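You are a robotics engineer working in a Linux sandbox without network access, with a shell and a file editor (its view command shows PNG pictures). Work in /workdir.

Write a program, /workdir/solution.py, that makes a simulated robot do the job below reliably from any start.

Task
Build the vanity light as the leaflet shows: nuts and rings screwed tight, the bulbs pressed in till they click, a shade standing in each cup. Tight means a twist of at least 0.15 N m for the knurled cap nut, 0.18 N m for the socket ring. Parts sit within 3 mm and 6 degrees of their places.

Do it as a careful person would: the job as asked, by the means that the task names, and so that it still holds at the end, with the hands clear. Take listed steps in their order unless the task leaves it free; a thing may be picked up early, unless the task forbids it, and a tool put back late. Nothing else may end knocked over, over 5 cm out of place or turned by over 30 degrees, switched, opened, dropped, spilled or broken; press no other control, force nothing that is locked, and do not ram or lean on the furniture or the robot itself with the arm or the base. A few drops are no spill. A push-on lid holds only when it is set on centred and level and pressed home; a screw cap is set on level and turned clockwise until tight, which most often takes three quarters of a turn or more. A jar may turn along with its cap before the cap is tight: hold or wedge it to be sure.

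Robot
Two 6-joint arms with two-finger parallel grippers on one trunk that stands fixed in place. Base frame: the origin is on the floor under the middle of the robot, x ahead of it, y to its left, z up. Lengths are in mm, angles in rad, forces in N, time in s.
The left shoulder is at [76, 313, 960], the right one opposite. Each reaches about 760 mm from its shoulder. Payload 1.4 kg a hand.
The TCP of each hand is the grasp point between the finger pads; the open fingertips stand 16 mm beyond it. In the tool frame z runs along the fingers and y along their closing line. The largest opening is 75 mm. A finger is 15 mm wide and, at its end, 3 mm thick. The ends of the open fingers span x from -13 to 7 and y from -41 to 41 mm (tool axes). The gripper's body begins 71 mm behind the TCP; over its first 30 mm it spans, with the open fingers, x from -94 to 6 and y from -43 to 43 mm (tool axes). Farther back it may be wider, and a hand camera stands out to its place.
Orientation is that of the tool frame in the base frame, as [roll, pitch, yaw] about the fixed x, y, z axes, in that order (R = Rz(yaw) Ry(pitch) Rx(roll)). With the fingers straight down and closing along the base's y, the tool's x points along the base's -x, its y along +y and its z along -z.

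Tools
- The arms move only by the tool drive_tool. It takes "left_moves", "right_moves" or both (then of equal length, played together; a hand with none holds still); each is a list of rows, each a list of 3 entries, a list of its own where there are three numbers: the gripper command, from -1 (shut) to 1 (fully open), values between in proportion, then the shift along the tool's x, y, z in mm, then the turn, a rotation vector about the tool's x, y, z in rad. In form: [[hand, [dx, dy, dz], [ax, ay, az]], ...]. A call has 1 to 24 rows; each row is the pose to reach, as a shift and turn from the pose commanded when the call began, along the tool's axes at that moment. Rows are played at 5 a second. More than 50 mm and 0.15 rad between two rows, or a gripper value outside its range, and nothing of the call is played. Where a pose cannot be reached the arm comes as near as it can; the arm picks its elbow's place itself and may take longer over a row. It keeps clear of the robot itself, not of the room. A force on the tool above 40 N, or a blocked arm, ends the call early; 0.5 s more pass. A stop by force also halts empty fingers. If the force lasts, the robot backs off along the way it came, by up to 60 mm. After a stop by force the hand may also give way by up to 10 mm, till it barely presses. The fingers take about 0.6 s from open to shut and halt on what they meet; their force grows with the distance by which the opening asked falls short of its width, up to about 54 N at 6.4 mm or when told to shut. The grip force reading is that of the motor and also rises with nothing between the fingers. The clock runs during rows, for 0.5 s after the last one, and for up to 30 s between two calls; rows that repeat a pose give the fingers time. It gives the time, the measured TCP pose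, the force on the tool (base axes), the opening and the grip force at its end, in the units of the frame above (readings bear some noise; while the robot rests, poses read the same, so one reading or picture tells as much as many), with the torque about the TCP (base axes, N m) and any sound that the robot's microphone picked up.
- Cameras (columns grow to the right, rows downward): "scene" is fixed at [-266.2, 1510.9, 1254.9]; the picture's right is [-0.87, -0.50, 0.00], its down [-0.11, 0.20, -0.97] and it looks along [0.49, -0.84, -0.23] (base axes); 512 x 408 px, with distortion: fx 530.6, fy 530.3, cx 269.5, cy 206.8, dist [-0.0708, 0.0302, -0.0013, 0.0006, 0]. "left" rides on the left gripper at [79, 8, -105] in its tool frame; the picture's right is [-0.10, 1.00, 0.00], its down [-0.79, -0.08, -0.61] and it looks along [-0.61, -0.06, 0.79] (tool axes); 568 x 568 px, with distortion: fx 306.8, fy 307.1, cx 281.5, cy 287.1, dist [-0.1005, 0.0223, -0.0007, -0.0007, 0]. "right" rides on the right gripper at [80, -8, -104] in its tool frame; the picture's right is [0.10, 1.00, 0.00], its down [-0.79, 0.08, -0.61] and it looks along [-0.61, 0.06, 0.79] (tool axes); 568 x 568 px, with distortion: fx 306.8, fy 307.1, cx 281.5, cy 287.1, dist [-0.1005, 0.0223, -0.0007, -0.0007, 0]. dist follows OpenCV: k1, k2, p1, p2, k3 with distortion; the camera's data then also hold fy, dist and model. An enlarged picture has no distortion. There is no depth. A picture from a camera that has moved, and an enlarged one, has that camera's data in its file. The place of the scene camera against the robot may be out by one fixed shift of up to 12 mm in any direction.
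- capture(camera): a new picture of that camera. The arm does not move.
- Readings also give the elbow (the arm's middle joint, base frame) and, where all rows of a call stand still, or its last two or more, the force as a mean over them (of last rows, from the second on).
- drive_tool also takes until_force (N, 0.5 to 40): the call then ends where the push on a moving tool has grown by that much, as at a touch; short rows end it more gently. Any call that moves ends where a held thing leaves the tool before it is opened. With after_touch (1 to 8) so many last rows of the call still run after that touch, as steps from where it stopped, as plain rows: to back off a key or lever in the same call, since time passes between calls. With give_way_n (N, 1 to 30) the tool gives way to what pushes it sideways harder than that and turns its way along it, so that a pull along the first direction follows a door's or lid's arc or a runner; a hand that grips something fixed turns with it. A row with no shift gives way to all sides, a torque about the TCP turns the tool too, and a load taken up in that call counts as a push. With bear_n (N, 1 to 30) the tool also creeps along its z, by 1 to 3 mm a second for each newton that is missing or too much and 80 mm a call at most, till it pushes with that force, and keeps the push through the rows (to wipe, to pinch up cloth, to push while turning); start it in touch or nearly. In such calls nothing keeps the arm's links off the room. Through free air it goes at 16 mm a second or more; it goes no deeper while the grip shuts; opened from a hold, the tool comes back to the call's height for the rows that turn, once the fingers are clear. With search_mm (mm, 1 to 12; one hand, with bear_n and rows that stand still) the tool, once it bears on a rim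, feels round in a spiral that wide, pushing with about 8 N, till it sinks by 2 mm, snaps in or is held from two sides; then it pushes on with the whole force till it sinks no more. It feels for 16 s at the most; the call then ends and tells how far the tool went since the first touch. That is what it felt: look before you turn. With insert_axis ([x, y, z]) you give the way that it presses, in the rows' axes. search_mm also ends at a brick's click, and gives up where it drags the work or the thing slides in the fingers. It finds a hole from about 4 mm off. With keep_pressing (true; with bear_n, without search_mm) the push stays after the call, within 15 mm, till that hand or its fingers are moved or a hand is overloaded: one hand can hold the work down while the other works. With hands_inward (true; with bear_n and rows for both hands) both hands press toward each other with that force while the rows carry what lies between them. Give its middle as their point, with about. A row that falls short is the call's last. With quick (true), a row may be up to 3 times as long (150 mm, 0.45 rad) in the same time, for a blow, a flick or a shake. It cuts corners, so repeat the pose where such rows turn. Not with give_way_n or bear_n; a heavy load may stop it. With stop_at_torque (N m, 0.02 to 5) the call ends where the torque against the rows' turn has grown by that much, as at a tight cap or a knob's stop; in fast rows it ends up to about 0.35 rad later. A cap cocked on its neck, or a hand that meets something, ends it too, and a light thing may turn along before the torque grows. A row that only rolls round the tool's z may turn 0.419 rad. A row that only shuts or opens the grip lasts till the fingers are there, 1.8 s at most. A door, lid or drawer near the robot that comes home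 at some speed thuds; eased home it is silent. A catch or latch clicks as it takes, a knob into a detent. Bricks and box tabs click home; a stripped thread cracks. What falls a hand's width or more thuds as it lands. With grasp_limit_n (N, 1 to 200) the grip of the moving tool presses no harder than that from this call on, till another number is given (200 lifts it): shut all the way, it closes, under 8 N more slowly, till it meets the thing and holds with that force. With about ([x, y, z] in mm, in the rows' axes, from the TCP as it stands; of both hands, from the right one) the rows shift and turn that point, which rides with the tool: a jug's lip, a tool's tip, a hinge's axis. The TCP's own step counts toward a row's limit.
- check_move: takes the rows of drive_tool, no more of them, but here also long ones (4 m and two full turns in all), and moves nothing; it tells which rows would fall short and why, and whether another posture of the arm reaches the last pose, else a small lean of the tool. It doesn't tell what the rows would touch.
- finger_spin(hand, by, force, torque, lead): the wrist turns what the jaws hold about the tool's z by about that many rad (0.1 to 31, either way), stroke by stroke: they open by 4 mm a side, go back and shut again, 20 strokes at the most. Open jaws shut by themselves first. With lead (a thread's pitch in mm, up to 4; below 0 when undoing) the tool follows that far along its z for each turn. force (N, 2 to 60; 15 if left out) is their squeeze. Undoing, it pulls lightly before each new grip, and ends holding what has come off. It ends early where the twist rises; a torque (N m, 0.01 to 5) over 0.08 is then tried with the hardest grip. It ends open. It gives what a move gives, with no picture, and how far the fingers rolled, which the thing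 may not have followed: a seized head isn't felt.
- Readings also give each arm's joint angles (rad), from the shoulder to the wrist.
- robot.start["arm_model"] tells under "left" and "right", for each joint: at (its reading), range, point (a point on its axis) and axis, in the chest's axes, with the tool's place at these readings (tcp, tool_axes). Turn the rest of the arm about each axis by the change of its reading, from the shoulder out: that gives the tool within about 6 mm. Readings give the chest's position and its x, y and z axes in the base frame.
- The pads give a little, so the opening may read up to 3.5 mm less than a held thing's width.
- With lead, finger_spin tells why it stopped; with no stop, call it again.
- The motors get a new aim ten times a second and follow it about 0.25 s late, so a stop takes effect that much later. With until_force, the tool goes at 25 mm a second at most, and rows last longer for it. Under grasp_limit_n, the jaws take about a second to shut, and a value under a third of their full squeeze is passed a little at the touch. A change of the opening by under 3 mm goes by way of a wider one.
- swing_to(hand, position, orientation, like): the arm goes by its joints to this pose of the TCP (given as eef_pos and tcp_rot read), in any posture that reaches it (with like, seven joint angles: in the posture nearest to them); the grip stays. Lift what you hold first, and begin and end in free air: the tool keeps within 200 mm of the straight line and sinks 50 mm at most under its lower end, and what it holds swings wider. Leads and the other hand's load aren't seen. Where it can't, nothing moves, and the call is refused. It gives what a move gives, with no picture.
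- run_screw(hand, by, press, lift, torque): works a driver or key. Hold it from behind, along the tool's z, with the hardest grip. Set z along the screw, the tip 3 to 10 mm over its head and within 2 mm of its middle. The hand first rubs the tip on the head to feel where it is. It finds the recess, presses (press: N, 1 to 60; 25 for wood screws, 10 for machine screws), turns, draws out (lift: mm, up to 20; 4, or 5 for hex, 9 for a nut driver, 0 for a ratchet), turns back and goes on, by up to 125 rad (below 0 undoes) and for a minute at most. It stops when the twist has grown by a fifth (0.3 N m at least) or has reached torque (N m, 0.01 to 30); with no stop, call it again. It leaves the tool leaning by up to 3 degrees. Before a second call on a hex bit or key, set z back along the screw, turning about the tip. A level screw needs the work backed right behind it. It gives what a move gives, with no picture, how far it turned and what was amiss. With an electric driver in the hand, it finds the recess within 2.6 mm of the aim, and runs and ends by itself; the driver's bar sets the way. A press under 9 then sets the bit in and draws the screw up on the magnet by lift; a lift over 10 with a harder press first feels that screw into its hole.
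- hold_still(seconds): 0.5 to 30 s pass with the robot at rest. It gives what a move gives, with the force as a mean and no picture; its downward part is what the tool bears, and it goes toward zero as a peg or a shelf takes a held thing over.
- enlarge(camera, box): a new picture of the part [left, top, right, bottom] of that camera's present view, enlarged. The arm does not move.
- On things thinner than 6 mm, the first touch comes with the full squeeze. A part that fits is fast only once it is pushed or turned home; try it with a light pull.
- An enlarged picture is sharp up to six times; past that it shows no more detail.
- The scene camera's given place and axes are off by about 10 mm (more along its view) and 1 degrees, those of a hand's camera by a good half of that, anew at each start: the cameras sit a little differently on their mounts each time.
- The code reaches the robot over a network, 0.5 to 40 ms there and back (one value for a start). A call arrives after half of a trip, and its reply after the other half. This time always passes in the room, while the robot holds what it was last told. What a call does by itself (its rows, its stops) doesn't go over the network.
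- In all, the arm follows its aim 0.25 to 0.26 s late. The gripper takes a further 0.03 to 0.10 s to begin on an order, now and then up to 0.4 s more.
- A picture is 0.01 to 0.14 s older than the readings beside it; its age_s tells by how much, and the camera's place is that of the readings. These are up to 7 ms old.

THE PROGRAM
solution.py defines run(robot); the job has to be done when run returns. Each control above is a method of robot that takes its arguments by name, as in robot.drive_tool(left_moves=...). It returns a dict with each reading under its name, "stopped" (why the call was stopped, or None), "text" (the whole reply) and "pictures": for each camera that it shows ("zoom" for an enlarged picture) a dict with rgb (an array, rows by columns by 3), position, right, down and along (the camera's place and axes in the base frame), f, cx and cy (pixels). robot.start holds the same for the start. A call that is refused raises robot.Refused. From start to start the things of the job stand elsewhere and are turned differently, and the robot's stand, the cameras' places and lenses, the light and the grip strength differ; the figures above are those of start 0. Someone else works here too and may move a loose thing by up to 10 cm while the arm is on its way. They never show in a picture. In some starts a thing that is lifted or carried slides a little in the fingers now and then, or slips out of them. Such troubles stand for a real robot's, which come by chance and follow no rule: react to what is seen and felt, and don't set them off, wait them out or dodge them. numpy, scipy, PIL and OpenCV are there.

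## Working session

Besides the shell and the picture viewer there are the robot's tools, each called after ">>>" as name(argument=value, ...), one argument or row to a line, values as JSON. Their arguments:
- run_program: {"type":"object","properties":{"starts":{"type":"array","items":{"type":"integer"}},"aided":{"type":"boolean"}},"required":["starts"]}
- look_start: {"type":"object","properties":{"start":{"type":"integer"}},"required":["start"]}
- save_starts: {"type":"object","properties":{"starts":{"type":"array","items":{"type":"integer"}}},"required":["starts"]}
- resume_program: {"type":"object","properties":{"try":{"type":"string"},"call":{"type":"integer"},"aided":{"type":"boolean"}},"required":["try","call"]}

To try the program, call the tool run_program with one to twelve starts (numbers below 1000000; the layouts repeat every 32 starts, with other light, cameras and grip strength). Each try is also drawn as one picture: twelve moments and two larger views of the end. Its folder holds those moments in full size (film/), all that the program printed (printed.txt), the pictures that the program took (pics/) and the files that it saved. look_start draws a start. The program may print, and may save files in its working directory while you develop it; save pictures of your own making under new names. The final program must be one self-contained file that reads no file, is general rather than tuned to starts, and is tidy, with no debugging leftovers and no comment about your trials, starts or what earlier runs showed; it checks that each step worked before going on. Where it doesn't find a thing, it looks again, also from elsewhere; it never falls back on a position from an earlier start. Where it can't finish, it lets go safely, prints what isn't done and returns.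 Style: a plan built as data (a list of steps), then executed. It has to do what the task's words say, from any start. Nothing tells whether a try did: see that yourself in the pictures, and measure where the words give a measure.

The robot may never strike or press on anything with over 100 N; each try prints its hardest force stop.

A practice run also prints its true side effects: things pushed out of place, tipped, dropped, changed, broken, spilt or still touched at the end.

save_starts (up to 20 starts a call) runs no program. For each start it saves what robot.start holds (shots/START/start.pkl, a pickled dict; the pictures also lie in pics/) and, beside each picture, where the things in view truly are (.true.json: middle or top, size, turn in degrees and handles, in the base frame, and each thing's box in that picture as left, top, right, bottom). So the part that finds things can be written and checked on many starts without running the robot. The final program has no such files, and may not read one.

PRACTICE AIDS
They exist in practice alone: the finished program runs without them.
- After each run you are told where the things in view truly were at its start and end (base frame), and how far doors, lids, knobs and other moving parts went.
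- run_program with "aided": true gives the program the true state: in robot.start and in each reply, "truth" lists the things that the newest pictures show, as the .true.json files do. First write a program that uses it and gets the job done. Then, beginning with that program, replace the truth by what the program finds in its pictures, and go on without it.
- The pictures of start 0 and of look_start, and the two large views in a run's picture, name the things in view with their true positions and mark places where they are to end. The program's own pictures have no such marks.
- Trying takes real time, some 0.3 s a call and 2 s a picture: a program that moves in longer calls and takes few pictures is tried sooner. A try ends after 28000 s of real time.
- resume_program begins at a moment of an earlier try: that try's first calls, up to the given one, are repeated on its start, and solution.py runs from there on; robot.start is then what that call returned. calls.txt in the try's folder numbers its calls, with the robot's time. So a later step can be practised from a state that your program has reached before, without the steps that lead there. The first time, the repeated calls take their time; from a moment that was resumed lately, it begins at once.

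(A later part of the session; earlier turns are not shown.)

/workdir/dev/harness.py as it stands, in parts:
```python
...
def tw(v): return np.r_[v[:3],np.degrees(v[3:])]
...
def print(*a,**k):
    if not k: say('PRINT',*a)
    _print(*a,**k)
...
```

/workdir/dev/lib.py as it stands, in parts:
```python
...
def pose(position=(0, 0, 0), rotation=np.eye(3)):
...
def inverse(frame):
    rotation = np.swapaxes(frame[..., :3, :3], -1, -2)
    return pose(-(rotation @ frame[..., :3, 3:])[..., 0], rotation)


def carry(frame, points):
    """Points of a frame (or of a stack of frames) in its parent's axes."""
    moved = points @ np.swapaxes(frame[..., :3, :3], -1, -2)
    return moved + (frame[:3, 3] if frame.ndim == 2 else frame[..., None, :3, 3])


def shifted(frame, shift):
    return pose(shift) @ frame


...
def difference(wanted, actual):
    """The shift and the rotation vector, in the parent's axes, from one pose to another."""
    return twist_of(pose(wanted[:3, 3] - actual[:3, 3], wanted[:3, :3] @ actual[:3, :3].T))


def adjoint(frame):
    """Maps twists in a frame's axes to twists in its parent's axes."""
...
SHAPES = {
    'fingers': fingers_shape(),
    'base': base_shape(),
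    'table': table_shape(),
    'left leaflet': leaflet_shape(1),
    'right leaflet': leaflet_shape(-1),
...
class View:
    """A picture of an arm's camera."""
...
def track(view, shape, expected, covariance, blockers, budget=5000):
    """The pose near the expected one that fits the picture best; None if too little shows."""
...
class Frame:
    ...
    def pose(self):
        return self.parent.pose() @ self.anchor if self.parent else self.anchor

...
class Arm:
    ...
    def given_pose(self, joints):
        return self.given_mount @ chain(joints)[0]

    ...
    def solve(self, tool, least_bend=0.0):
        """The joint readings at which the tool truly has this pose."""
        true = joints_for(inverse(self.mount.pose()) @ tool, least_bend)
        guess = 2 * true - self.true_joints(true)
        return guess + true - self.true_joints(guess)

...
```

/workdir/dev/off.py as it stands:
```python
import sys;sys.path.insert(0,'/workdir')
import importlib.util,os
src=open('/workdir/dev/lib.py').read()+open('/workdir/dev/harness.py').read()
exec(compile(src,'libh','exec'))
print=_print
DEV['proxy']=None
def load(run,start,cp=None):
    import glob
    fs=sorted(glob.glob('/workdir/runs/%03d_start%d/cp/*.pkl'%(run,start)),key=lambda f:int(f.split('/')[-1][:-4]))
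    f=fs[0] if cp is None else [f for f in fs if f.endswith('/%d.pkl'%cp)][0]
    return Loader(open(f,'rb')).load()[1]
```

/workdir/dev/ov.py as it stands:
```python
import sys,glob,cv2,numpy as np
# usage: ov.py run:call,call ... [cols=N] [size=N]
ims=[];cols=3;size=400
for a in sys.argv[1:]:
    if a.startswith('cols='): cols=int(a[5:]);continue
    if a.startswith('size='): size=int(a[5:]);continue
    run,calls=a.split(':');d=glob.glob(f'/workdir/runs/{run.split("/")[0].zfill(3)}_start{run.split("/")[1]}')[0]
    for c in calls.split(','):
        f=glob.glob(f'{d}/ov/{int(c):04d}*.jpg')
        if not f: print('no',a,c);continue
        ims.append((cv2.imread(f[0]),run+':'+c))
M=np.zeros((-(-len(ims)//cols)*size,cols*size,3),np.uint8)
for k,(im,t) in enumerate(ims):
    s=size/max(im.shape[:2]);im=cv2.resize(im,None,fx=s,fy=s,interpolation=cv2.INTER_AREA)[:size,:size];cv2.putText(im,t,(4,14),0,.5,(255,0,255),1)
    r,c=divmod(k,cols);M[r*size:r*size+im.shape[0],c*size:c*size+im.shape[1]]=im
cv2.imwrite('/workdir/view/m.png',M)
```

>>> run_program(
  starts=[15,39,43,46,41,42,44,33],
  aided=true,
)

```text
start 15: the program ran to its end; ended at 2559 s after 1161 calls; force stops 0; side effects: none; picture: runs/034_start15/film.png
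truly, at the start (base frame, mm): cover bar middle [323.0, 12.0, 744.0], turned -88.0 degrees; stem sleeve middle [421.0, 192.0, 750.0], turned 56.0 degrees; shade cup middle [322.0, 254.0, 748.0], turned 137.0 degrees; opal shade middle [485.0, -241.0, 782.0], turned 134.0 degrees; stem sleeve middle [395.0, 119.0, 750.0], turned 47.0 degrees; shade cup middle [424.0, 292.0, 748.0], turned -137.0 degrees; opal shade middle [599.0, -268.0, 782.0], turned -93.0 degrees; stem sleeve middle [498.0, 224.0, 750.0], turned 78.0 degrees; shade cup middle [621.0, 295.0, 748.0], turned -74.0 degrees; opal shade middle [569.0, -194.0, 782.0], turned -95.0 degrees; knurled cap nut middle [686.0, 300.0, 749.0], turned 71.0 degrees; knurled cap nut middle [539.0, -318.0, 749.0], turned 133.0 degrees; socket ring middle [417.0, -140.0, 753.0], turned 107.0 degrees; capsule bulb middle [490.0, -46.0, 754.0], turned 93.0 degrees; socket ring middle [304.0, -237.0, 753.0], turned 37.0 degrees; capsule bulb middle [457.0, 143.0, 766.0], turned 133.0 degrees
truly, at the end (base frame, mm): cover bar middle [539.0, 21.0, 774.0], turned -90.0 degrees; stem sleeve middle [540.0, 20.0, 789.0], turned 35.0 degrees; shade cup middle [539.0, -90.0, 807.0], turned 96.0 degrees; opal shade middle [538.0, -91.0, 845.0], turned 154.0 degrees; stem sleeve middle [541.0, -90.0, 789.0], turned -37.0 degrees; shade cup middle [540.0, 130.0, 807.0], turned 172.0 degrees; opal shade middle [542.0, 130.0, 845.0], turned -74.0 degrees; stem sleeve middle [539.0, 130.0, 789.0], turned 77.0 degrees; shade cup middle [539.0, 21.0, 807.0], turned -105.0 degrees; opal shade middle [538.0, 20.0, 845.0], turned -75.0 degrees; knurled cap nut middle [540.0, 75.0, 794.0], turned 62.0 degrees; knurled cap nut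 middle [540.0, -35.0, 794.0], turned 136.0 degrees; capsule bulb middle [540.0, 20.0, 848.0], turned 94.0 degrees; socket ring middle [540.0, 20.0, 816.0], turned 62.0 degrees; capsule bulb middle [540.0, -90.0, 848.0], turned 88.0 degrees
put on the bar at +0 mm: the bar is not where it should be
put on the sleeve at +110 mm: dropped for a test
put on the ring at -110 mm: dropped for a test
put on the ring at +110 mm: dropped for a test
put on the bulb at -110 mm: dropped for a test
put on the bulb at +110 mm: dropped for a test
END True 2558.9 cpu 662

start 39: the program ran to its end; ended at 930 s after 395 calls; force stops 1, the hardest at 40 N; side effects: none; picture: runs/034_start39/film.png
truly, at the start (base frame, mm): cover bar middle [362.0, -94.0, 744.0], turned -91.0 degrees; stem sleeve middle [488.0, 120.0, 750.0], turned 16.0 degrees; shade cup middle [483.0, 199.0, 748.0], turned -75.0 degrees; opal shade middle [437.0, -401.0, 782.0], turned -23.0 degrees; stem sleeve middle [538.0, -11.0, 750.0], turned 102.0 degrees; shade cup middle [585.0, 182.0, 748.0], turned 116.0 degrees; opal shade middle [539.0, -348.0, 782.0], turned -103.0 degrees; stem sleeve middle [429.0, -103.0, 750.0], turned -87.0 degrees; shade cup middle [752.0, 201.0, 748.0], turned 22.0 degrees; opal shade middle [452.0, -250.0, 782.0], turned -102.0 degrees; knurled cap nut middle [437.0, 64.0, 749.0], turned -51.0 degrees; knurled cap nut middle [428.0, -312.0, 749.0], turned -113.0 degrees; socket ring middle [433.0, -41.0, 753.0], turned -102.0 degrees; capsule bulb middle [549.0, -166.0, 766.0], turned -112.0 degrees; socket ring middle [352.0, -341.0, 753.0], turned -35.0 degrees; capsule bulb middle [530.0, -102.0, 766.0], turned -112.0 degrees
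truly, at the end (base frame, mm): cover bar middle [589.0, -81.0, 774.0], turned -90.0 degrees; stem sleeve middle [488.0, 120.0, 750.0], turned 16.0 degrees; shade cup middle [483.0, 199.0, 748.0], turned -75.0 degrees; opal shade middle [437.0, -401.0, 782.0], turned -23.0 degrees; stem sleeve middle [538.0, -11.0, 750.0], turned 102.0 degrees; shade cup middle [585.0, 182.0, 748.0], turned 116.0 degrees; opal shade middle [539.0, -348.0, 782.0], turned -103.0 degrees; stem sleeve middle [429.0, -103.0, 750.0], turned -87.0 degrees; shade cup middle [752.0, 201.0, 748.0], turned 22.0 degrees; opal shade middle [452.0, -250.0, 782.0], turned -102.0 degrees; knurled cap nut middle [437.0, 64.0, 749.0], turned -51.0 degrees; knurled cap nut middle [428.0, -312.0, 749.0], turned -113.0 degrees; socket ring middle [433.0, -41.0, 753.0], turned -102.0 degrees; capsule bulb middle [549.0, -166.0, 766.0], turned -112.0 degrees; socket ring middle [352.0, -341.0, 753.0], turned -35.0 degrees; capsule bulb middle [530.0, -102.0, 766.0], turned -112.0 degrees
put on the bar at +0 mm: the bar is not where it should be
put on the bar at +0 mm: the right arm was stopped: stopped in row 3 (right hand): the force on the tool passed its limit at 40 N (the readings are from after the stop); the commanded pose is now the measured one
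put on the bar at +0 mm: no bar is in sight
put on the bar at +0 mm: the bar is not where it should be
END False 930.2 cpu 431

start 43: the program ran to its end; ended at 1856 s after 944 calls; force stops 0; side effects: none; picture: runs/034_start43/film.png
truly, at the start (base frame, mm): cover bar middle [271.0, -105.0, 744.0], turned -90.0 degrees; stem sleeve middle [270.0, 152.0, 750.0], turned 11.0 degrees; shade cup middle [336.0, 152.0, 748.0], turned -93.0 degrees; opal shade middle [350.0, -259.0, 782.0], turned -70.0 degrees; stem sleeve middle [659.0, 160.0, 750.0], turned 24.0 degrees; shade cup middle [422.0, 136.0, 748.0], turned 117.0 degrees; opal shade middle [358.0, -364.0, 782.0], turned -127.0 degrees; stem sleeve middle [395.0, 54.0, 750.0], turned -72.0 degrees; shade cup middle [529.0, 180.0, 748.0], turned 32.0 degrees; opal shade middle [488.0, -373.0, 782.0], turned 53.0 degrees; knurled cap nut middle [433.0, -112.0, 749.0], turned 118.0 degrees; knurled cap nut middle [374.0, -428.0, 749.0], turned -93.0 degrees; socket ring middle [273.0, -399.0, 753.0], turned 45.0 degrees; capsule bulb middle [428.0, -198.0, 766.0], turned 103.0 degrees; socket ring middle [253.0, -324.0, 753.0], turned 85.0 degrees; capsule bulb middle [342.0, -116.0, 766.0], turned -30.0 degrees
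truly, at the end (base frame, mm): cover bar middle [489.0, -131.0, 774.0], turned -90.0 degrees; stem sleeve middle [489.0, -240.0, 789.0], turned -38.0 degrees; shade cup middle [489.0, -20.0, 807.0], turned -123.0 degrees; opal shade middle [350.0, -259.0, 782.0], turned -70.0 degrees; stem sleeve middle [490.0, -20.0, 789.0], turned 5.0 degrees; shade cup middle [489.0, -130.0, 807.0], turned 88.0 degrees; opal shade middle [358.0, -364.0, 782.0], turned -127.0 degrees; stem sleeve middle [489.0, -130.0, 789.0], turned -102.0 degrees; shade cup middle [448.0, 10.0, 768.0], turned 34.0 degrees; opal shade middle [488.0, -373.0, 782.0], turned 53.0 degrees; knurled cap nut middle [490.0, -75.0, 794.0], turned 107.0 degrees; knurled cap nut middle [490.0, -185.0, 794.0], turned -24.0 degrees; socket ring middle [273.0, -399.0, 753.0], turned 45.0 degrees; capsule bulb middle [428.0, -198.0, 766.0], turned 103.0 degrees; socket ring middle [253.0, -324.0, 753.0], turned 85.0 degrees; capsule bulb middle [342.0, -116.0, 766.0], turned -30.0 degrees
put on the nut at -55 mm: the nut is not where it should be
put on the nut at -55 mm: dropped for a test
put on the cup at -110 mm: dropped for a test
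put on the cup at +110 mm: no cup is in sight
put on the cup at +110 mm: no cup is in sight
put on the cup at +110 mm: no cup is in sight
put on the cup at +110 mm: the right arm was stopped: out of reach
END False 1855.6 cpu 1137

start 46: the program ran to its end; ended at 912 s after 418 calls; force stops 0; side effects: none; picture: runs/034_start46/film.png
truly, at the start (base frame, mm): cover bar middle [424.0, -3.0, 744.0], turned -90.0 degrees; stem sleeve middle [566.0, 180.0, 750.0], turned 12.0 degrees; shade cup middle [414.0, 260.0, 748.0], turned 41.0 degrees; opal shade middle [544.0, -197.0, 782.0], turned -22.0 degrees; stem sleeve middle [492.0, -124.0, 750.0], turned -36.0 degrees; shade cup middle [633.0, 252.0, 748.0], turned 169.0 degrees; opal shade middle [770.0, -302.0, 782.0], turned 87.0 degrees; stem sleeve middle [496.0, 73.0, 750.0], turned -99.0 degrees; shade cup middle [741.0, 241.0, 748.0], turned 120.0 degrees; opal shade middle [635.0, -258.0, 782.0], turned -13.0 degrees; knurled cap nut middle [490.0, 293.0, 749.0], turned -106.0 degrees; knurled cap nut middle [480.0, -260.0, 749.0], turned -109.0 degrees; socket ring middle [571.0, -333.0, 753.0], turned 11.0 degrees; capsule bulb middle [497.0, -49.0, 766.0], turned 142.0 degrees; socket ring middle [537.0, -279.0, 753.0], turned -13.0 degrees; capsule bulb middle [444.0, -329.0, 766.0], turned 115.0 degrees
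truly, at the end (base frame, mm): cover bar middle [538.0, 14.0, 758.0], turned -79.0 degrees; stem sleeve middle [566.0, 180.0, 750.0], turned 12.0 degrees; shade cup middle [414.0, 260.0, 748.0], turned 41.0 degrees; opal shade middle [544.0, -197.0, 782.0], turned -22.0 degrees; stem sleeve middle [492.0, -124.0, 750.0], turned -36.0 degrees; shade cup middle [633.0, 252.0, 748.0], turned 169.0 degrees; opal shade middle [770.0, -302.0, 782.0], turned 87.0 degrees; stem sleeve middle [481.0, 71.0, 750.0], turned -99.0 degrees; shade cup middle [741.0, 241.0, 748.0], turned 120.0 degrees; opal shade middle [635.0, -258.0, 782.0], turned -13.0 degrees; knurled cap nut middle [490.0, 293.0, 749.0], turned -106.0 degrees; knurled cap nut middle [480.0, -260.0, 749.0], turned -109.0 degrees; socket ring middle [571.0, -333.0, 753.0], turned 11.0 degrees; capsule bulb middle [497.0, -49.0, 766.0], turned 142.0 degrees; socket ring middle [537.0, -279.0, 753.0], turned -13.0 degrees; capsule bulb middle [444.0, -329.0, 766.0], turned 115.0 degrees
put on the bar at +0 mm: the right hand lost its hold
put on the bar at +0 mm: the bar is not where it should be
put on the bar at +0 mm: no bar is in sight
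put on the bar at +0 mm: no bar is in sight
END False 911.5 cpu 323

start 41: the program ran to its end; ended at 2119 s after 1037 calls; force stops 0; side effects: none; picture: runs/034_start41/film.png
truly, at the start (base frame, mm): cover bar middle [369.0, -19.0, 744.0], turned -88.0 degrees; stem sleeve middle [362.0, 201.0, 750.0], turned 179.0 degrees; shade cup middle [435.0, 238.0, 748.0], turned 87.0 degrees; opal shade middle [489.0, -228.0, 782.0], turned -6.0 degrees; stem sleeve middle [454.0, 146.0, 750.0], turned -116.0 degrees; shade cup middle [523.0, 249.0, 748.0], turned -82.0 degrees; opal shade middle [536.0, -304.0, 782.0], turned 120.0 degrees; stem sleeve middle [447.0, -51.0, 750.0], turned -29.0 degrees; shade cup middle [627.0, 245.0, 748.0], turned 92.0 degrees; opal shade middle [613.0, -264.0, 782.0], turned -86.0 degrees; knurled cap nut middle [433.0, 13.0, 749.0], turned 116.0 degrees; knurled cap nut middle [680.0, -300.0, 749.0], turned -47.0 degrees; socket ring middle [458.0, -308.0, 753.0], turned 3.0 degrees; capsule bulb middle [456.0, 64.0, 766.0], turned -91.0 degrees; socket ring middle [463.0, -155.0, 753.0], turned 8.0 degrees; capsule bulb middle [614.0, 179.0, 766.0], turned -80.0 degrees
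truly, at the end (base frame, mm): cover bar middle [589.0, -31.0, 774.0], turned -90.0 degrees; stem sleeve middle [590.0, -30.0, 789.0], turned 148.0 degrees; shade cup middle [590.0, -140.0, 807.0], turned 46.0 degrees; opal shade middle [489.0, -228.0, 782.0], turned -6.0 degrees; stem sleeve middle [590.0, -140.0, 789.0], turned 180.0 degrees; shade cup middle [589.0, 80.0, 807.0], turned -102.0 degrees; opal shade middle [536.0, -304.0, 782.0], turned 120.0 degrees; stem sleeve middle [590.0, 80.0, 789.0], turned -9.0 degrees; shade cup middle [591.0, -29.0, 807.0], turned 104.0 degrees; opal shade middle [613.0, -264.0, 782.0], turned -86.0 degrees; knurled cap nut middle [590.0, -85.0, 794.0], turned 84.0 degrees; knurled cap nut middle [590.0, 25.0, 794.0], turned -88.0 degrees; socket ring middle [590.0, -30.0, 816.0], turned -27.0 degrees; capsule bulb middle [531.0, -81.0, 748.0], turned -171.0 degrees; socket ring middle [590.0, -140.0, 816.0], turned 14.0 degrees; capsule bulb middle [590.0, 80.0, 848.0], turned -84.0 degrees
put on the sleeve at +0 mm: the sleeve is not where it should be
put on the ring at +0 mm: dropped for a test
put on the bulb at -110 mm: dropped for a test
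put on the bulb at +110 mm: dropped for a test
put on the bulb at +110 mm: the bulb cannot be brought to its place
put on the bulb at +110 mm: no bulb is in sight
put on the bulb at +110 mm: no bulb is in sight
END False 2118.8 cpu 450

start 42: the program ran to its end; ended at 2020 s after 1005 calls; force stops 0; side effects: light ring on the floor; picture: runs/034_start42/film.png
truly, at the start (base frame, mm): cover bar middle [327.0, -79.0, 744.0], turned -91.0 degrees; stem sleeve middle [386.0, 127.0, 750.0], turned -71.0 degrees; shade cup middle [445.0, 191.0, 748.0], turned -88.0 degrees; opal shade middle [329.0, -374.0, 782.0], turned -126.0 degrees; stem sleeve middle [334.0, 189.0, 750.0], turned -82.0 degrees; shade cup middle [543.0, 197.0, 748.0], turned -131.0 degrees; opal shade middle [442.0, -272.0, 782.0], turned -166.0 degrees; stem sleeve middle [308.0, 124.0, 750.0], turned 82.0 degrees; shade cup middle [472.0, 31.0, 748.0], turned -110.0 degrees; opal shade middle [571.0, -366.0, 782.0], turned -23.0 degrees; knurled cap nut middle [306.0, 237.0, 749.0], turned 80.0 degrees; knurled cap nut middle [405.0, 20.0, 749.0], turned 105.0 degrees; socket ring middle [496.0, -378.0, 753.0], turned -61.0 degrees; capsule bulb middle [492.0, -40.0, 766.0], turned -61.0 degrees; socket ring middle [444.0, -196.0, 753.0], turned 49.0 degrees; capsule bulb middle [563.0, 111.0, 766.0], turned -80.0 degrees
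truly, at the end (base frame, mm): cover bar middle [540.0, -80.0, 774.0], turned -90.0 degrees; stem sleeve middle [540.0, -80.0, 789.0], turned -91.0 degrees; shade cup middle [539.0, -81.0, 807.0], turned -108.0 degrees; opal shade middle [329.0, -374.0, 782.0], turned -126.0 degrees; stem sleeve middle [540.0, 31.0, 789.0], turned -111.0 degrees; shade cup middle [539.0, 30.0, 807.0], turned -151.0 degrees; opal shade middle [442.0, -272.0, 782.0], turned -166.0 degrees; stem sleeve middle [540.0, -190.0, 789.0], turned 33.0 degrees; shade cup middle [539.0, -190.0, 807.0], turned -157.0 degrees; opal shade middle [571.0, -366.0, 782.0], turned -23.0 degrees; knurled cap nut middle [540.0, -25.0, 794.0], turned 11.0 degrees; knurled cap nut middle [540.0, -135.0, 794.0], turned -122.0 degrees; socket ring middle [1285.0, 108.0, 16.0], turned -104.0 degrees; capsule bulb middle [492.0, -40.0, 766.0], turned -61.0 degrees; socket ring middle [540.0, 30.0, 816.0], turned 22.0 degrees; capsule bulb middle [563.0, 111.0, 766.0], turned -80.0 degrees
put on the nut at +55 mm: dropped for a test
put on the cup at +110 mm: dropped for a test
put on the ring at -110 mm: dropped for a test
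put on the ring at +110 mm: dropped for a test
put on the ring at +110 mm: the left arm was stopped: out of reach
put on the ring at +110 mm: no ring is in sight
put on the ring at +110 mm: no ring is in sight
END False 2019.8 cpu 519

start 44: the program ran to its end; ended at 585 s after 279 calls; force stops 0; side effects: none; picture: runs/034_start44/film.png
truly, at the start (base frame, mm): cover bar middle [309.0, -40.0, 744.0], turned -89.0 degrees; stem sleeve middle [676.0, 221.0, 750.0], turned -105.0 degrees; shade cup middle [377.0, 246.0, 748.0], turned -51.0 degrees; opal shade middle [377.0, -289.0, 782.0], turned 173.0 degrees; stem sleeve middle [472.0, 82.0, 750.0], turned -23.0 degrees; shade cup middle [478.0, 236.0, 748.0], turned 114.0 degrees; opal shade middle [449.0, -164.0, 782.0], turned -9.0 degrees; stem sleeve middle [343.0, 164.0, 750.0], turned -76.0 degrees; shade cup middle [575.0, 248.0, 748.0], turned -98.0 degrees; opal shade middle [511.0, -298.0, 782.0], turned 178.0 degrees; knurled cap nut middle [475.0, 161.0, 749.0], turned -67.0 degrees; knurled cap nut middle [371.0, 55.0, 749.0], turned 69.0 degrees; socket ring middle [696.0, -296.0, 753.0], turned -134.0 degrees; capsule bulb middle [584.0, -16.0, 766.0], turned -170.0 degrees; socket ring middle [406.0, 113.0, 753.0], turned -117.0 degrees; capsule bulb middle [436.0, -243.0, 766.0], turned 160.0 degrees
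truly, at the end (base frame, mm): cover bar middle [540.0, -31.0, 774.0], turned -90.0 degrees; stem sleeve middle [676.0, 221.0, 750.0], turned -105.0 degrees; shade cup middle [377.0, 246.0, 748.0], turned -51.0 degrees; opal shade middle [377.0, -289.0, 782.0], turned 173.0 degrees; stem sleeve middle [472.0, 82.0, 750.0], turned -23.0 degrees; shade cup middle [478.0, 236.0, 748.0], turned 114.0 degrees; opal shade middle [448.0, -165.0, 782.0], turned -9.0 degrees; stem sleeve middle [343.0, 164.0, 750.0], turned -76.0 degrees; shade cup middle [575.0, 248.0, 748.0], turned -98.0 degrees; opal shade middle [511.0, -298.0, 782.0], turned 178.0 degrees; knurled cap nut middle [540.0, 25.0, 794.0], turned -56.0 degrees; knurled cap nut middle [476.0, -143.0, 751.0], turned -119.0 degrees; socket ring middle [696.0, -296.0, 753.0], turned -134.0 degrees; capsule bulb middle [381.0, -53.0, 766.0], turned -122.0 degrees; socket ring middle [406.0, 113.0, 753.0], turned -117.0 degrees; capsule bulb middle [436.0, -243.0, 766.0], turned 160.0 degrees
put on the nut at +55 mm: dropped for a test
put on the nut at +55 mm: the nut cannot be brought to its place
put on the nut at +55 mm: the nut cannot be brought to its place
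put on the nut at +55 mm: the nut cannot be brought to its place
END False 585.4 cpu 179

start 33: the program ran to its end; ended at 2028 s after 1003 calls; force stops 0; side effects: none; picture: runs/034_start33/film.png
truly, at the start (base frame, mm): cover bar middle [272.0, 16.0, 744.0], turned -90.0 degrees; stem sleeve middle [303.0, 248.0, 750.0], turned -79.0 degrees; shade cup middle [349.0, 80.0, 748.0], turned 5.0 degrees; opal shade middle [266.0, -196.0, 782.0], turned -173.0 degrees; stem sleeve middle [354.0, 321.0, 750.0], turned 68.0 degrees; shade cup middle [432.0, 359.0, 748.0], turned 128.0 degrees; opal shade middle [471.0, -213.0, 782.0], turned -65.0 degrees; stem sleeve middle [512.0, 359.0, 750.0], turned 170.0 degrees; shade cup middle [621.0, 361.0, 748.0], turned 26.0 degrees; opal shade middle [708.0, -204.0, 782.0], turned -106.0 degrees; knurled cap nut middle [362.0, 203.0, 749.0], turned 1.0 degrees; knurled cap nut middle [346.0, -48.0, 749.0], turned -6.0 degrees; socket ring middle [433.0, 41.0, 753.0], turned -122.0 degrees; capsule bulb middle [237.0, 226.0, 766.0], turned 110.0 degrees; socket ring middle [411.0, -35.0, 753.0], turned 119.0 degrees; capsule bulb middle [247.0, 287.0, 766.0], turned -65.0 degrees
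truly, at the end (base frame, mm): cover bar middle [489.0, 71.0, 774.0], turned -90.0 degrees; stem sleeve middle [490.0, -40.0, 789.0], turned -120.0 degrees; shade cup middle [489.0, 180.0, 807.0], turned -26.0 degrees; opal shade middle [266.0, -196.0, 782.0], turned -173.0 degrees; stem sleeve middle [490.0, 180.0, 789.0], turned 26.0 degrees; shade cup middle [445.0, 196.0, 768.0], turned 98.0 degrees; opal shade middle [471.0, -213.0, 782.0], turned -65.0 degrees; stem sleeve middle [489.0, 71.0, 789.0], turned 138.0 degrees; shade cup middle [489.0, 71.0, 807.0], turned -16.0 degrees; knurled cap nut middle [490.0, 15.0, 794.0], turned -61.0 degrees; knurled cap nut middle [490.0, 125.0, 794.0], turned 21.0 degrees; socket ring middle [433.0, 41.0, 753.0], turned -122.0 degrees; capsule bulb middle [237.0, 226.0, 766.0], turned 110.0 degrees; socket ring middle [411.0, -35.0, 753.0], turned 119.0 degrees; capsule bulb middle [247.0, 287.0, 766.0], turned -65.0 degrees; socket ring middle [366.0, -215.0, 753.0], turned -77.0 degrees
put on the bar at +0 mm: the left hand lost its hold
put on the sleeve at -110 mm: the left hand lost its hold
put on the cup at +0 mm: dropped for a test
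put on the cup at -110 mm: dropped for a test
put on the cup at +110 mm: no cup is in sight
put on the cup at +110 mm: no cup is in sight
put on the cup at +110 mm: no cup is in sight
put on the cup at +110 mm: no cup is in sight
END False 2027.5 cpu 1224
```

```bash
cd /workdir/dev; W=135 ./sm 34 | grep -v "stops so far" | awk '!/TRUTH/ || !seen[$0]++' | cut -c1-135 | grep -v "^ *[0-9]* [0-9.]* >> missing" | sed -n '/start15/,/start33/p;/start39/,/start41/p;/start46/,$p'
```

```text
== 034_start15
 40 61.6 FALLEN? bulb
 49 101.4 FALLEN? ('suspect', 'bulb', '0.59', array([480., -50., 754.]), array([0.89, 0.03, 0.46]))
 49 101.4 FOUND 0.72 [478. -50. 755.] [0.9 0.04 0.44] True 3
 49 101.4 FALLEN? nut
 58 123.7 FALLEN? ('suspect', 'nut', '0.45', array([526., -321., 748.]), array([0.01, -0.12, 0.99]))
 58 123.7 FOUND 0.57 [527. -323. 751.] [0.02 0. 1. ] True 3
 58 123.7 FOUND 0.57 [527. -323. 750.] [0.05 0.05 1. ] True 3
 58 123.7 TRUTH [('sleeve', [421.0, 192.0, 750.0], 0), ('cup', [322.0, 254.0, 748.0], 0), ('shade', [485.0, -241.0, 782.0], 0), ('sleev
 82 219.4 PRINT put on the bar at +0 mm: the bar is not where it should be
 121 285.6 FALLEN? bulb
 130 316.0 FALLEN? ('suspect', 'bulb', '0.61', array([393., -85., 748.]), array([-0.49, 0.87, 0.01]))
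 130 316.0 FOUND 0.69 [393. -85. 748.] [-0.49 0.87 0.01] True 3
 130 316.0 TRUTH [('sleeve', [421.0, 192.0, 750.0], 0), ('cup', [322.0, 254.0, 748.0], 0), ('shade', [485.0, -241.0, 782.0], 0), ('slee
 277 564.7 PRINT DROP sleeve(389,121,834) 2 11
 278 565.9 TEXT drive_tool None heard: thud
 280 567.8 PRINT put on the sleeve at +110 mm: dropped for a test
 319 633.8 FALLEN? bulb
 328 672.0 FALLEN? ('suspect', 'bulb', '0.61', array([393., -84., 747.]), array([-0.49, 0.87, 0.01]))
 328 672.0 FOUND 0.70 [393. -84. 749.] [-0.49 0.87 0.01] True 3
 328 672.0 FALLEN? sleeve
 338 697.0 FALLEN? ('suspect', 'sleeve', '0.62', array([398., 134., 754.]), array([-0.62, -0.78, 0.01]))
 338 697.0 FOUND 0.67 [398. 135. 755.] [-0.62 -0.79 0. ] True 3
 338 697.0 TRUTH [('sleeve', [540.0, 20.0, 789.0], 0), ('cup', [322.0, 254.0, 748.0], 0), ('shade', [485.0, -241.0, 782.0], 0), ('sleev
 526 1074.6 PRINT DROP ring(468,133,852) 9 12
 529 1077.5 PRINT put on the ring at -110 mm: dropped for a test
 568 1142.3 FALLEN? bulb
 577 1181.3 FALLEN? ('suspect', 'bulb', '0.60', array([393., -84., 748.]), array([-0.49, 0.87, 0.01]))
 577 1181.3 FOUND 0.71 [393. -83. 748.] [-0.49 0.87 0.01] True 3
 587 1197.4 FALLEN? ('suspect', 'bulb', '0.38', array([412., 254., 748.]), array([-0.98, -0.18, 0.08]))
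 587 1197.4 FOUND 0.69 [412. 255. 749.] [-1. -0.09 0.01] True 3
 587 1197.4 TRUTH [('sleeve', [540.0, 20.0, 789.0], 0), ('cup', [539.0, -90.0, 807.0], 0), ('shade', [485.0, -241.0, 782.0], 0), ('slee
 659 1371.8 PRINT DROP ring(456,-225,848) 6 14
 662 1374.7 PRINT put on the ring at +110 mm: dropped for a test
 701 1438.2 FALLEN? bulb
 710 1474.4 FALLEN? ('suspect', 'bulb', '0.61', array([393., -84., 747.]), array([-0.49, 0.87, 0.01]))
 710 1474.4 FOUND 0.70 [392. -83. 748.] [-0.49 0.87 0.01] True 3
 720 1490.2 FALLEN? ('suspect', 'bulb', '0.38', array([496., 61., 762.]), array([-0.2 , 0.94, 0.28]))
 720 1490.2 FOUND 0.21 [497. 64. 760.] [-0.05 0.94 0.32] False 3
 729 1502.4 FALLEN? ('suspect', 'bulb', '0.37', array([411., 255., 748.]), array([-0.98, -0.18, 0.1 ]))
 729 1502.4 FOUND 0.70 [411. 255. 749.] [-1. -0.09 0.01] True 3
 729 1502.4 TRUTH [('sleeve', [540.0, 20.0, 789.0], 0), ('cup', [539.0, -90.0, 807.0], 0), ('shade', [485.0, -241.0, 782.0], 0), ('slee
 854 1842.6 PRINT DROP bulb(409,-1,842) 6 12
 855 1843.6 TEXT drive_tool None heard: thud
 857 1845.3 PRINT put on the bulb at -110 mm: dropped for a test
 896 1908.9 FALLEN? bulb
 905 1942.4 FALLEN? ('suspect', 'bulb', '0.59', array([357., -56., 748.]), array([0.79, -0.61, 0. ]))
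 905 1942.4 FOUND 0.62 [356. -56. 749.] [0.8 -0.6 -0.01] True 3
 905 1942.4 TRUTH [('sleeve', [540.0, 20.0, 789.0], 0), ('cup', [539.0, -90.0, 807.0], 0), ('shade', [485.0, -241.0, 782.0], 0), ('slee
 964 2108.1 PRINT DROP bulb(531,-92,851) 21 20
 966 2110.8 TEXT drive_tool None heard: thud
 967 2110.8 PRINT put on the bulb at +110 mm: dropped for a test
1005 2174.0 FALLEN? bulb
1014 2205.7 FALLEN? ('suspect', 'bulb', '0.50', array([273., -41., 748.]), array([-0.98, -0.17, 0.01]))
1014 2205.7 FOUND 0.68 [272. -41. 750.] [-0.99 -0.17 0.01] True 3
1014 2205.7 TRUTH [('sleeve', [540.0, 20.0, 789.0], 0), ('cup', [539.0, -90.0, 807.0], 0), ('shade', [485.0, -241.0, 782.0], 0), ('slee
1161 2558.9 PRINT END True 2558.90 cpu 662
 enters 18 drags 18
== 034_start33
== 034_start39
 40 60.2 FALLEN? bulb
 49 99.9 FALLEN? ('suspect', 'bulb', '0.45', array([524., -103., 767.]), array([-0.01, -0.01, 1. ]))
 49 99.9 FOUND 0.21 [521. -106. 766.] [0.1 0.26 0.96] True 3
 49 99.9 TRUTH [('shade', [437.0, -401.0, 782.0], 0), ('sleeve', [538.0, -11.0, 750.0], 0), ('cup', [585.0, 182.0, 748.0], 0), ('shade'
 87 171.4 FALLEN? bulb
 87 171.4 TRUTH [('shade', [437.0, -401.0, 782.0], 0), ('shade', [539.0, -348.0, 782.0], 0), ('cup', [752.0, 201.0, 748.0], 0), ('shade
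 122 262.9 FALLEN? bulb
 122 262.9 TRUTH [('shade', [437.0, -401.0, 782.0], 0), ('shade', [539.0, -348.0, 782.0], 0), ('shade', [452.0, -250.0, 782.0], 0), ('n
 147 331.0 PRINT put on the bar at +0 mm: the bar is not where it should be
 148 333.1 TEXT drive_tool stopped in row 3 (right hand): the force on the tool passed its limit at 40 N (the readings are from after t
 150 334.5 TROUBLE in follow the right arm was stopped: stopped in row 3 (right hand): the force on the tool passed its limit at 40 N (
 150 334.5 PRINT put on the bar at +0 mm: the right arm was stopped: stopped in row 3 (right hand): the force on the tool passed its li
 189 398.0 TRUTH [('shade', [437.0, -401.0, 782.0], 0), ('shade', [539.0, -348.0, 782.0], 0), ('shade', [452.0, -250.0, 782.0], 0), ('n
 227 480.4 FALLEN? bulb
 236 521.0 FALLEN? ('suspect', 'bulb', '0.41', array([527., -102., 767.]), array([-0.14, -0.02, 0.99]))
 236 521.0 FOUND 0.15 [523. -103. 766.] [-0.52 -0.09 0.85] True 3
 236 521.0 TRUTH [('shade', [437.0, -401.0, 782.0], 0), ('shade', [539.0, -348.0, 782.0], 0), ('shade', [452.0, -250.0, 782.0], 0), ('n
 277 623.2 TRUTH [('shade', [437.0, -401.0, 782.0], 0), ('ring', [352.0, -341.0, 753.0], 0)]
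 277 623.2 PRINT put on the bar at +0 mm: no bar is in sight
 315 708.7 TRUTH [('shade', [437.0, -401.0, 782.0], 0), ('shade', [539.0, -348.0, 782.0], 0), ('ring', [352.0, -341.0, 753.0], 0)]
 353 804.0 TRUTH [('shade', [437.0, -401.0, 782.0], 0), ('shade', [539.0, -348.0, 782.0], 0)]
 391 891.8 FALLEN? bulb
 391 891.8 FALLEN? nut
 391 891.8 TRUTH [('shade', [437.0, -401.0, 782.0], 0), ('nut', [428.0, -312.0, 749.0], 0), ('ring', [352.0, -341.0, 753.0], 0)]
 394 925.4 PRINT put on the bar at +0 mm: the bar is not where it should be
 395 930.2 PRINT END False 930.20 cpu 431
 enters 1 drags 1
== 034_start41
== 034_start46
 75 132.5 PRINT put on the bar at +0 mm: the right hand lost its hold
 190 393.8 PRINT put on the bar at +0 mm: the bar is not where it should be
 305 631.4 PRINT put on the bar at +0 mm: no bar is in sight
 417 878.4 PRINT put on the bar at +0 mm: no bar is in sight
 418 911.5 PRINT END False 911.50 cpu 323
 enters  drags 
```

```bash
cd /workdir/dev; W=210 ./lg 34 39 122 152 "TRUTH|scene|stops so far" | cut -c1-210; python3 ov.py 34/39:137,138,140,146,147 size=500 cols=3 2>&1 | tail -1; ls ../runs/034_start39/ov | sed -n '50,80p' | tr '\n' ' '
```

```text
 122 262.9 see r wide bas0.65
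 122 262.9 FALLEN? bulb
 122 262.9 >> missing ['bulb'] 
 122 262.9 STEP 0 make room
 122 262.9 CHECKPOINT step 0 cpu 152
 122 262.9 CHECKPOINT end cpu 155
 122 262.9 STEP 1 put on the bar at +0 mm
 122 262.9 CHECKPOINT step 1 cpu 155
 122 262.9 >> seat [14.01 -228.49 -30.45] TRUE [-228 -14] foot 0 tilt 0 yaw -91 BEL [-228.5 -12.9] -0.4
 122 262.9 fetch bar 0.0
 122 262.9 >> choice right 7.67 34.38 [45.34 -0 19.66] 
 122 262.9 pick right bar(356,-93,739) 
 123 295.9 mv r 11 at [357 -138 890] asked [567 -651 1242 -608 104 -31] err [4 0 -1 -5 -4 -10] [0.8 1 0.3] lag [1 -27 14 -10 15 -1] F [5.5 0.8 0.5] w 71.90
 123 295.9 check_around right 
 124 295.9 see r wide bas0.71 bar0.81 cup0.71 cup0.60 rin0.77 sle0.86 rin0.83 sle0.59 sle0.64 nut0.73
 125 297.9 mv r 4 at [353 -141 795] asked [-1 196 187 -377 4 6] err [-2 9 9 -8 0 2] [-2.5 -1.6 -4.4] lag [-2 12 4 -7 11 9] F [-0.6 0.4 1.3] w 71.90
 126 297.9 see r wide bar0.84
 127 299.9 mv r 5 at [359 -138 762] asked [4 111 22 -163 -5 -5] err [3 7 0 1 -2 1] [-1.9 -0 -2.3] lag [1 14 13 -16 -9 -12] F [0.6 0.1 2.6] w 71.90
 128 299.9 see r wide bar0.78
 129 301.3 mv r 3 at [357 -140 758] asked [0 15 0 0 0 0] err [-2 5 -0 -3 2 0] [0.1 -0.4 -1.2] lag [2 16 -3 3 -2 -0] F [-1.5 -0.5 3.6] w 71.90
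 129 301.3 >> grasp [0.37 1.58 1.35 0.18 -0.18 0.11] 
 130 302.6 grip r (0 50) 55.30 46.50
 131 304.4 mv r 4 at [359 -141 798] asked [-1 -129 -38 168 0 1] err [-4 3 -8 5 1 2] [2.2 -0.4 0.7] lag [-1 -37 -16 -0 16 9] F [0.3 1.5 -5.1] w 55.30
 132 304.4 see r wide bas0.65 bar0.74
 133 307.4 mv r 10 at [599 -127 889] asked [-124 839 -1781 1021 24 159] err [-3 -45 19 -57 4 9] [13.3 1.9 20.2] lag [-2 54 -45 66 25 1] F [-8.9 -0.9 1.3] w 55.30
 134 307.4 see r wide 
 135 307.4 see r wide bar0.79
 135 307.4 enter right 
 136 309.7 mv r 6 at [581 -128 855] asked [14 -187 476 -316 -29 -16] err [-1 5 2 -0 2 -2] [-0.9 -0.5 -3 ] lag [6 -44 4 -26 4 -8] F [9.9 0.5 -1.6] w 55.30
 137 309.7 see r wide bar0.76
 139 318.6 >> dragged 1 [1.45 -0.26 -11.14 -0.02 -6.34 0.07] [-6.2 -0.7 -0.2] 
 140 321.5 >> righted [14.43 1.04 -13.91 -0.63 -2.76 -0.18] 
 141 321.5 see r wide bas0.05 bar0.56
 141 321.5 >> entered [14.43 1.09 -14.09 -0.78 -2.73 -0.19] [-0.04 0.94 -0.33] TRUE [-1 -1] foot 66 tilt 2 yaw -90 BEL [14.3 1.1] 77.3
 141 321.5 lower right 
 141 321.5 >> lowered 0 [-1.16 14.44 47.52] TRUE [-1 -1] foot 66 tilt 2 yaw -90 BEL [14.3 1.1] 77.3
 142 324.6 >> lowered 0 [0.11 6.26 28.17] TRUE [-1 -1] foot 53 tilt 1 yaw -90 BEL [6.2 -0.1] 58.0
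 143 327.5 >> lowered 0 [-0.12 3.23 2.62] TRUE [-1 -1] foot 31 tilt 1 yaw -90 BEL [3.2 0.1] 32.4
 143 327.5 let_go right 73.600000000
 145 331.0 mv r 7 at [596 -127 865] asked [-1 2 -297 296 0 1] err [-2 -15 25 -51 1 6] [8.6 0.9 2.1] lag [-3 36 -44 66 -1 5] F [-9.9 -2.1 -2.5] w 72.30
 145 331.0 check_seat right bar(585,-81,769) 0.0 29.8 29.8
 146 331.0 see r wide bas0.10
 146 331.0 see r wide bas0.19
 147 331.0 see r wide bas0.16 bar0.22
 147 331.0 see r wide bar0.25
 147 331.0 TROUBLE in check_seat the bar is not where it should be
 147 331.0 PRINT put on the bar at +0 mm: the bar is not where it should be
 147 331.0 withdraw right
 150 334.5 TROUBLE in follow the right arm was stopped: stopped in row 3 (right hand): the force on the tool passed its limit at 40 N (the readings are from after the stop); the commanded pose is now the measur
 150 334.5 PRINT put on the bar at +0 mm: the right arm was stopped: stopped in row 3 (right hand): the force on the tool passed its limit at 40 N (the readings are from after the stop); the commanded pose is n
 150 334.5 withdraw right
 151 336.4 mv r 6 at [582 -131 890] asked [-1 -119 -12 132 0 1] err [-1 -3 -10 -103 -0 4] [25.9 4.8 5.3] lag [-3 -24 -9 118 0 7] F [-2.7 0.6 -3.5] w 72.30
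 152 340.7 mv r 17 at [301 -451 1023] asked [-787 -1080 1087 -4 -484 -744] err [-3 -8 -4 -3 4 9] [0.7 -1 3 ] lag [-2 -19 17 -12 -15 -20] F [4.2 -1.4 1.3] w 72.30
 152 340.7 withdraw left
 152 340.7 take_stock 
no 34/39:137,138,140,146,147 140
0109.jpg 0111.jpg 0114.jpg 0116.jpg 0118.jpg 0120.jpg 0122.jpg 0124.jpg 0126.jpg 0128.jpg 0132.jpg 0134.jpg 0135.jpg 0137.jpg 0141.jpg 0146.jpg 0147.jpg 0154.jpg 0156.jpg 0158.jpg 0160.jpg 0162.jpg 0164.jpg 0166.jpg 0168.jpg 0170.jpg 0173.jpg 0175.jpg 0177.jpg 0179.jpg 0181.jpg 
```

```bash
cd /workdir/dev; W=250 ./lg 33 7 50 70 "TRUTH|scene|stops so far| mv " | cut -c1-250; python3 - <<'E'
import pickle
s=pickle.load(open('/workdir/shots/0/start.pkl','rb'))
for j in s['arm_model']['right']['joints'] if 'joints' in s['arm_model']['right'] else [s['arm_model']['right']]: print(j)
E
python3 ov.py 34/39:134,137,141,146 size=400 cols=4
```

```text
 50 75.9 drv r q [361 445 744 -1518 551 1079] lag [-3 18 -3 4 0 1] F [-1.9 -0.6 2.7] T [0.01 0.04 0.02] g [0 6.49 3.14 0.41 -0.21 -0 ] [354.07 -137.97 758.65] 55.40
 50 75.9 grip r (0 50) 55.40 45.80
 51 77.6 drv r q [356 312 698 -1342 552 1082] lag [-0 -32 -17 -2 16 9] F [-0.5 0.8 -5.1] T [-0.08 -0.05 -0.04] g [0 6.17 3.79 0.41 -0.21 -0 ] [356.21 -138.51 800.41] 55.40
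 52 77.6 see r wide bas0.69 bar0.77
 53 80.8 drv r q [225 1104 -1040 -391 587 1253] lag [-2 46 -30 58 21 2] F [-8.7 -0.8 -0.6] T [-0.15 -0.09 -0.12] g [0 11.98 5.05 0.42 -0.22 -0.01] [597.64 -122.76 888.63] 55.40
 54 80.8 see r wide 
 55 80.8 see r wide bar0.80
 55 80.8 enter right 
 56 83.2 drv r q [236 932 -586 -698 560 1239] lag [6 -48 15 -32 5 -10] F [9.6 1.6 -1.8] T [-0.02 0.01 0.07] g [0 11.36 5.13 0.45 -0.21 -0.01] [580 -125.52 855.78] 55.40
 57 83.2 see r wide bar0.78
 58 86.9 drv r q [237 932 -590 -695 558 1240] lag [-1 -14 -7 -13 19 0] F [1.8 0.3 -1.6] T [-0.09 0.01 -0.02] g [0 11.36 5.13 0.45 -0.21 -0.01] [580.08 -124.83 856.97] 55.40
 59 86.9 peek TRUE [-4 -1] foot 93 tilt 6 yaw -90 BEL [-1.9 0.6] 98.3
 60 92.3 drv r q [238 963 -576 -738 555 1237] lag [0 19 -8 -8 10 17] F [-2.1 -0.5 -0.1] T [-0.04 0.05 -0.05] g [0 11.48 5.1 0.45 -0.21 -0.01] [582.86 -124.71 838.47] 55.40
 61 92.3 peek TRUE [0 -1] foot 76 tilt 6 yaw -90 BEL [0.9 0.6] 79.7
 61 92.3 >> dragged 1 [1.35 0.63 -11.73 -0.15 -6.21 -0.13] [-2.1 -0.5 -0.1] 
 62 95.3 drv r q [232 1166 -957 -475 562 1239] lag [-4 -2 -20 47 23 6] F [0.9 2.0 -2.1] T [-0.1 -0.07 -0.19] g [0 12.18 5.04 0.34 -0.22 -0.01] [593.3 -124.33 833.86] 55.40
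 63 95.3 peek TRUE [-1 -1] foot 68 tilt 2 yaw -90 BEL [10.3 0.8] 74.4
 63 95.3 >> righted [10.35 0.77 -16.98 -0.85 -1.49 -0.25] 
 64 95.3 see r wide bas0.09 bar0.56
 64 95.3 >> entered [10.35 0.81 -17.07 -0.88 -1.44 -0.25] [-0.06 0.94 -0.33] TRUE [-1 -1] foot 68 tilt 2 yaw -90 BEL [10.3 0.9] 74.3
 67 99.2 TROUBLE in drive the right arm was stopped: stopped in row 8 (right hand): the force on the tool passed its limit at 40 N (the readings are from after the stop); the commanded pose is now the measured one
 67 99.2 PRINT put on the bar at +0 mm: the right arm was stopped: stopped in row 8 (right hand): the force on the tool passed its limit at 40 N (the readings are from after the stop); the commanded pose is now the measured one
{'at': [-0.47456, 0.10245, 0.0, 1.67325, 1.37131, 1.57481, -0.46216], 'range': [[-2.58309, 3.01942], [-1.53589, 2.05949], [0.0, 0.0], [0.03491, 3.05433], [-1.53589, 1.53589], [0.03491, 3.10669], [-2.05949, 2.05949]], 'point': [[60.0, -300.0, -40.9], [77.8, -309.1, 0.0], [77.8, -309.1, 0.0], [101.8, -321.5, 262.6], [326.1, -436.7, 271.5], [360.8, -454.6, 197.3], [325.5, -436.5, 162.2]], 'axis': [[0.0, 0.0, 1.0], [0.457, 0.8895, 0.0], [0.0, 0.0, 0.0], [0.457, 0.8895, 0.0], [0.457, 0.8895, 0.0], [-0.8895, 0.457, 0.0053], [-0.0066, -0.0011, -1.0]], 'slides': [False, False, False, False, False, False, False], 'tcp': [280.6, -436.1, 31.5], 'tool_axes': [[-0.9999, 0.0125, 0.0065], [0.0125, 0.9999, -0.0012], [-0.0066, -0.0011, -1.0]]}
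```

View /workdir/view/m.png

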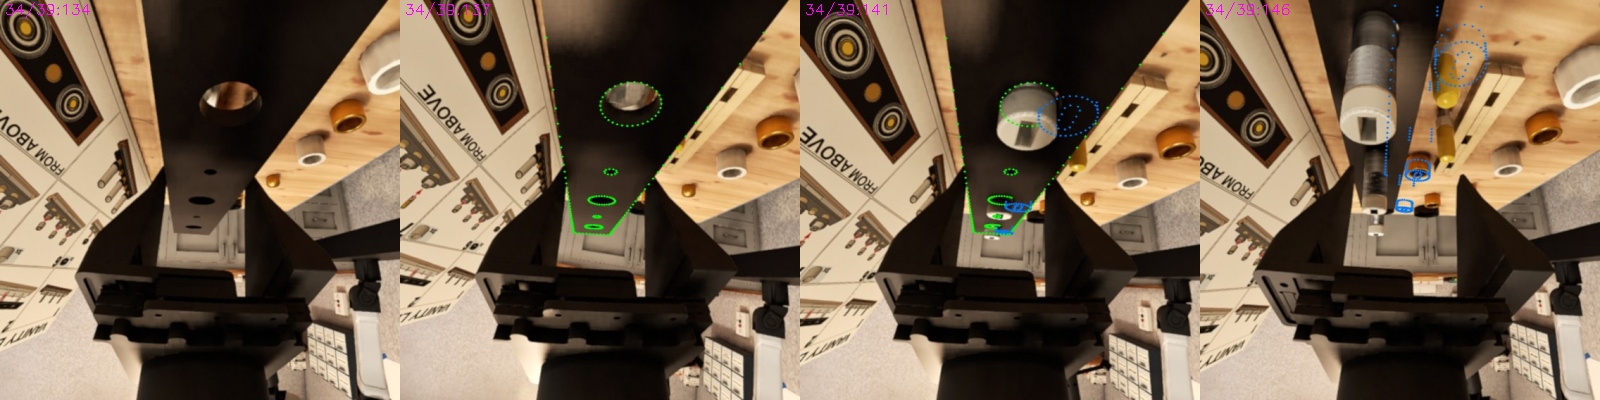

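```bash
cd /workdir/dev; ls ../runs/034_start39/pics | sed -n '56,72p' | tr '\n' ' '; cat ../runs/034_start39/pics/$(ls ../runs/034_start39/pics | grep json | sed -n 33p) | head -c 900; sed -n 1,30p p6.py
```

```text
060_zoom.png 064_left.json 064_left.png 067_left.json 067_left.png 069_left.json 069_left.png 071_left.json 071_left.png 073_left.json 073_left.png 076_left.json 076_left.png 078_left.json 078_left.png 080_left.json 080_left.png {"position": [296.6, -51.5, 964.7], "right": [0.1237, 0.9923, 0.012], "down": [0.502, -0.073, 0.8618], "along": [0.8559, -0.1006, -0.5071], "f": 306.8, "cx": 281.5, "cy": 287.1, "fy": 307.1, "dist": [-0.1005, 0.0223, -0.0007, -0.0007, 0], "model": "radial", "age_s": 0.025}from off import *
w=load(29,9,258)
arm,tools=w.planner.stroke('nut',55.0)
T=w.scene.base.pose()@tools
for h in (0,10,40):
    j=arm.solve(raised(T[0],h));print(h,j,'elbow room',j[2]-STRAIGHT_ELBOW,arm.pose(j)[:3,3])
arm.joints=j
for z in np.linspace(arm.pose()[2,3],890,6):
    q=w.planner.drawn_back(arm,arm.joints,z,0)[0];print(q,q[2]-STRAIGHT_ELBOW,arm.pose(q)[:3,3],w.scene.clearance(arm,q[None],46.))
```

```bash
cd /workdir/dev; ls ../runs/033_start7/pics | tr '\n' ' '; cat > p10.py <<'E'
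exec(open('/workdir/dev/off.py').read())
import json,glob
from PIL import Image
w=load(32,7,40);s=w.scene;arm=s.arms[1];print(arm.errors*1e3)
fs=sorted(glob.glob('/workdir/runs/033_start7/pics/*right.png'))
for f,q in ((fs[-3],[238,963,-576,-738,555,1237]),(fs[-2],[232,1166,-957,-475,562,1239])):
    d=json.load(open(f[:-3]+'json'));d['rgb']=np.array(Image.open(f).convert('RGB'));v=View(d,arm)
    arm.joints=np.array(q)/1e3;arm.opening=55.4
    print(f[-14:],d['position'],carry(arm.given_pose(arm.joints),np.array([80,-8,-104.])))
    cam=arm.camera.pose()
    bar=pose((0,0,76 if q[1]<1000 else 68));bar=s.base.pose()@bar
    hands=s.hands(cam);best=None
    for k in range(40):
        sh=s.random.normal(size=3)*[8,3,5];B=shifted(s.base.pose(),sh);barB=shifted(bar,sh)
        exp=inverse(cam)@B;root=adjoint(inverse(B)@arm.pose())*[3,3,3,.02,.02,.02]
        fit=track(v,SHAPES['base'],exp,root@root.T,hands+[(SHAPES['bar'],inverse(barB)@cam)],3000)
        if fit and (best is None or fit.quality>best.quality): best=fit
    true=s.base.pose()@inverse(best.pose)@inverse(arm.camera.anchor)
    print(best.quality,best.count,tw(difference(true,arm.pose())),'joints',(arm.solve(true)-arm.joints)*1e3)
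E
python3 p10.py
```

```text
050_right.json 050_right.png 053_right.json 053_right.png 055_right.json 055_right.png 057_right.json 057_right.png 060_right.json 060_right.png 064_right.json 064_right.png 067_right.json 067_right.png 068_right.json 068_right.png 070_right.json 070_right.png 073_right.json 073_right.png 076_right.json 076_right.png 078_right.json 078_right.png 079_right.json 079_right.png [[-9.65 -2.09  3.16 93.96  6.04 55.26]
 [ 0.    0.43  0.46  9.15  2.19 -0.04]
 [ 0.56  0.18  0.81  1.48  0.07  1.63]]
/076_right.png [581.7, -245.5, 885.7] [ 582.13 -244.3   884.01]
0.7965040966200044 139 [-0.52 -2.33 -0.79  0.12  0.04 -0.17] joints [-4.78 -5.1  13.08 -6.94  2.46  1.4 ]
/078_right.png [594.3, -244.8, 881.3] [ 594.6  -243.79  879.33]
0.7607519425072059 150 [-9.75 -2.08 -4.14  0.06 -0.29  0.09] joints [   0.24  -90.42  192.47 -106.2     0.16    1.58]
```

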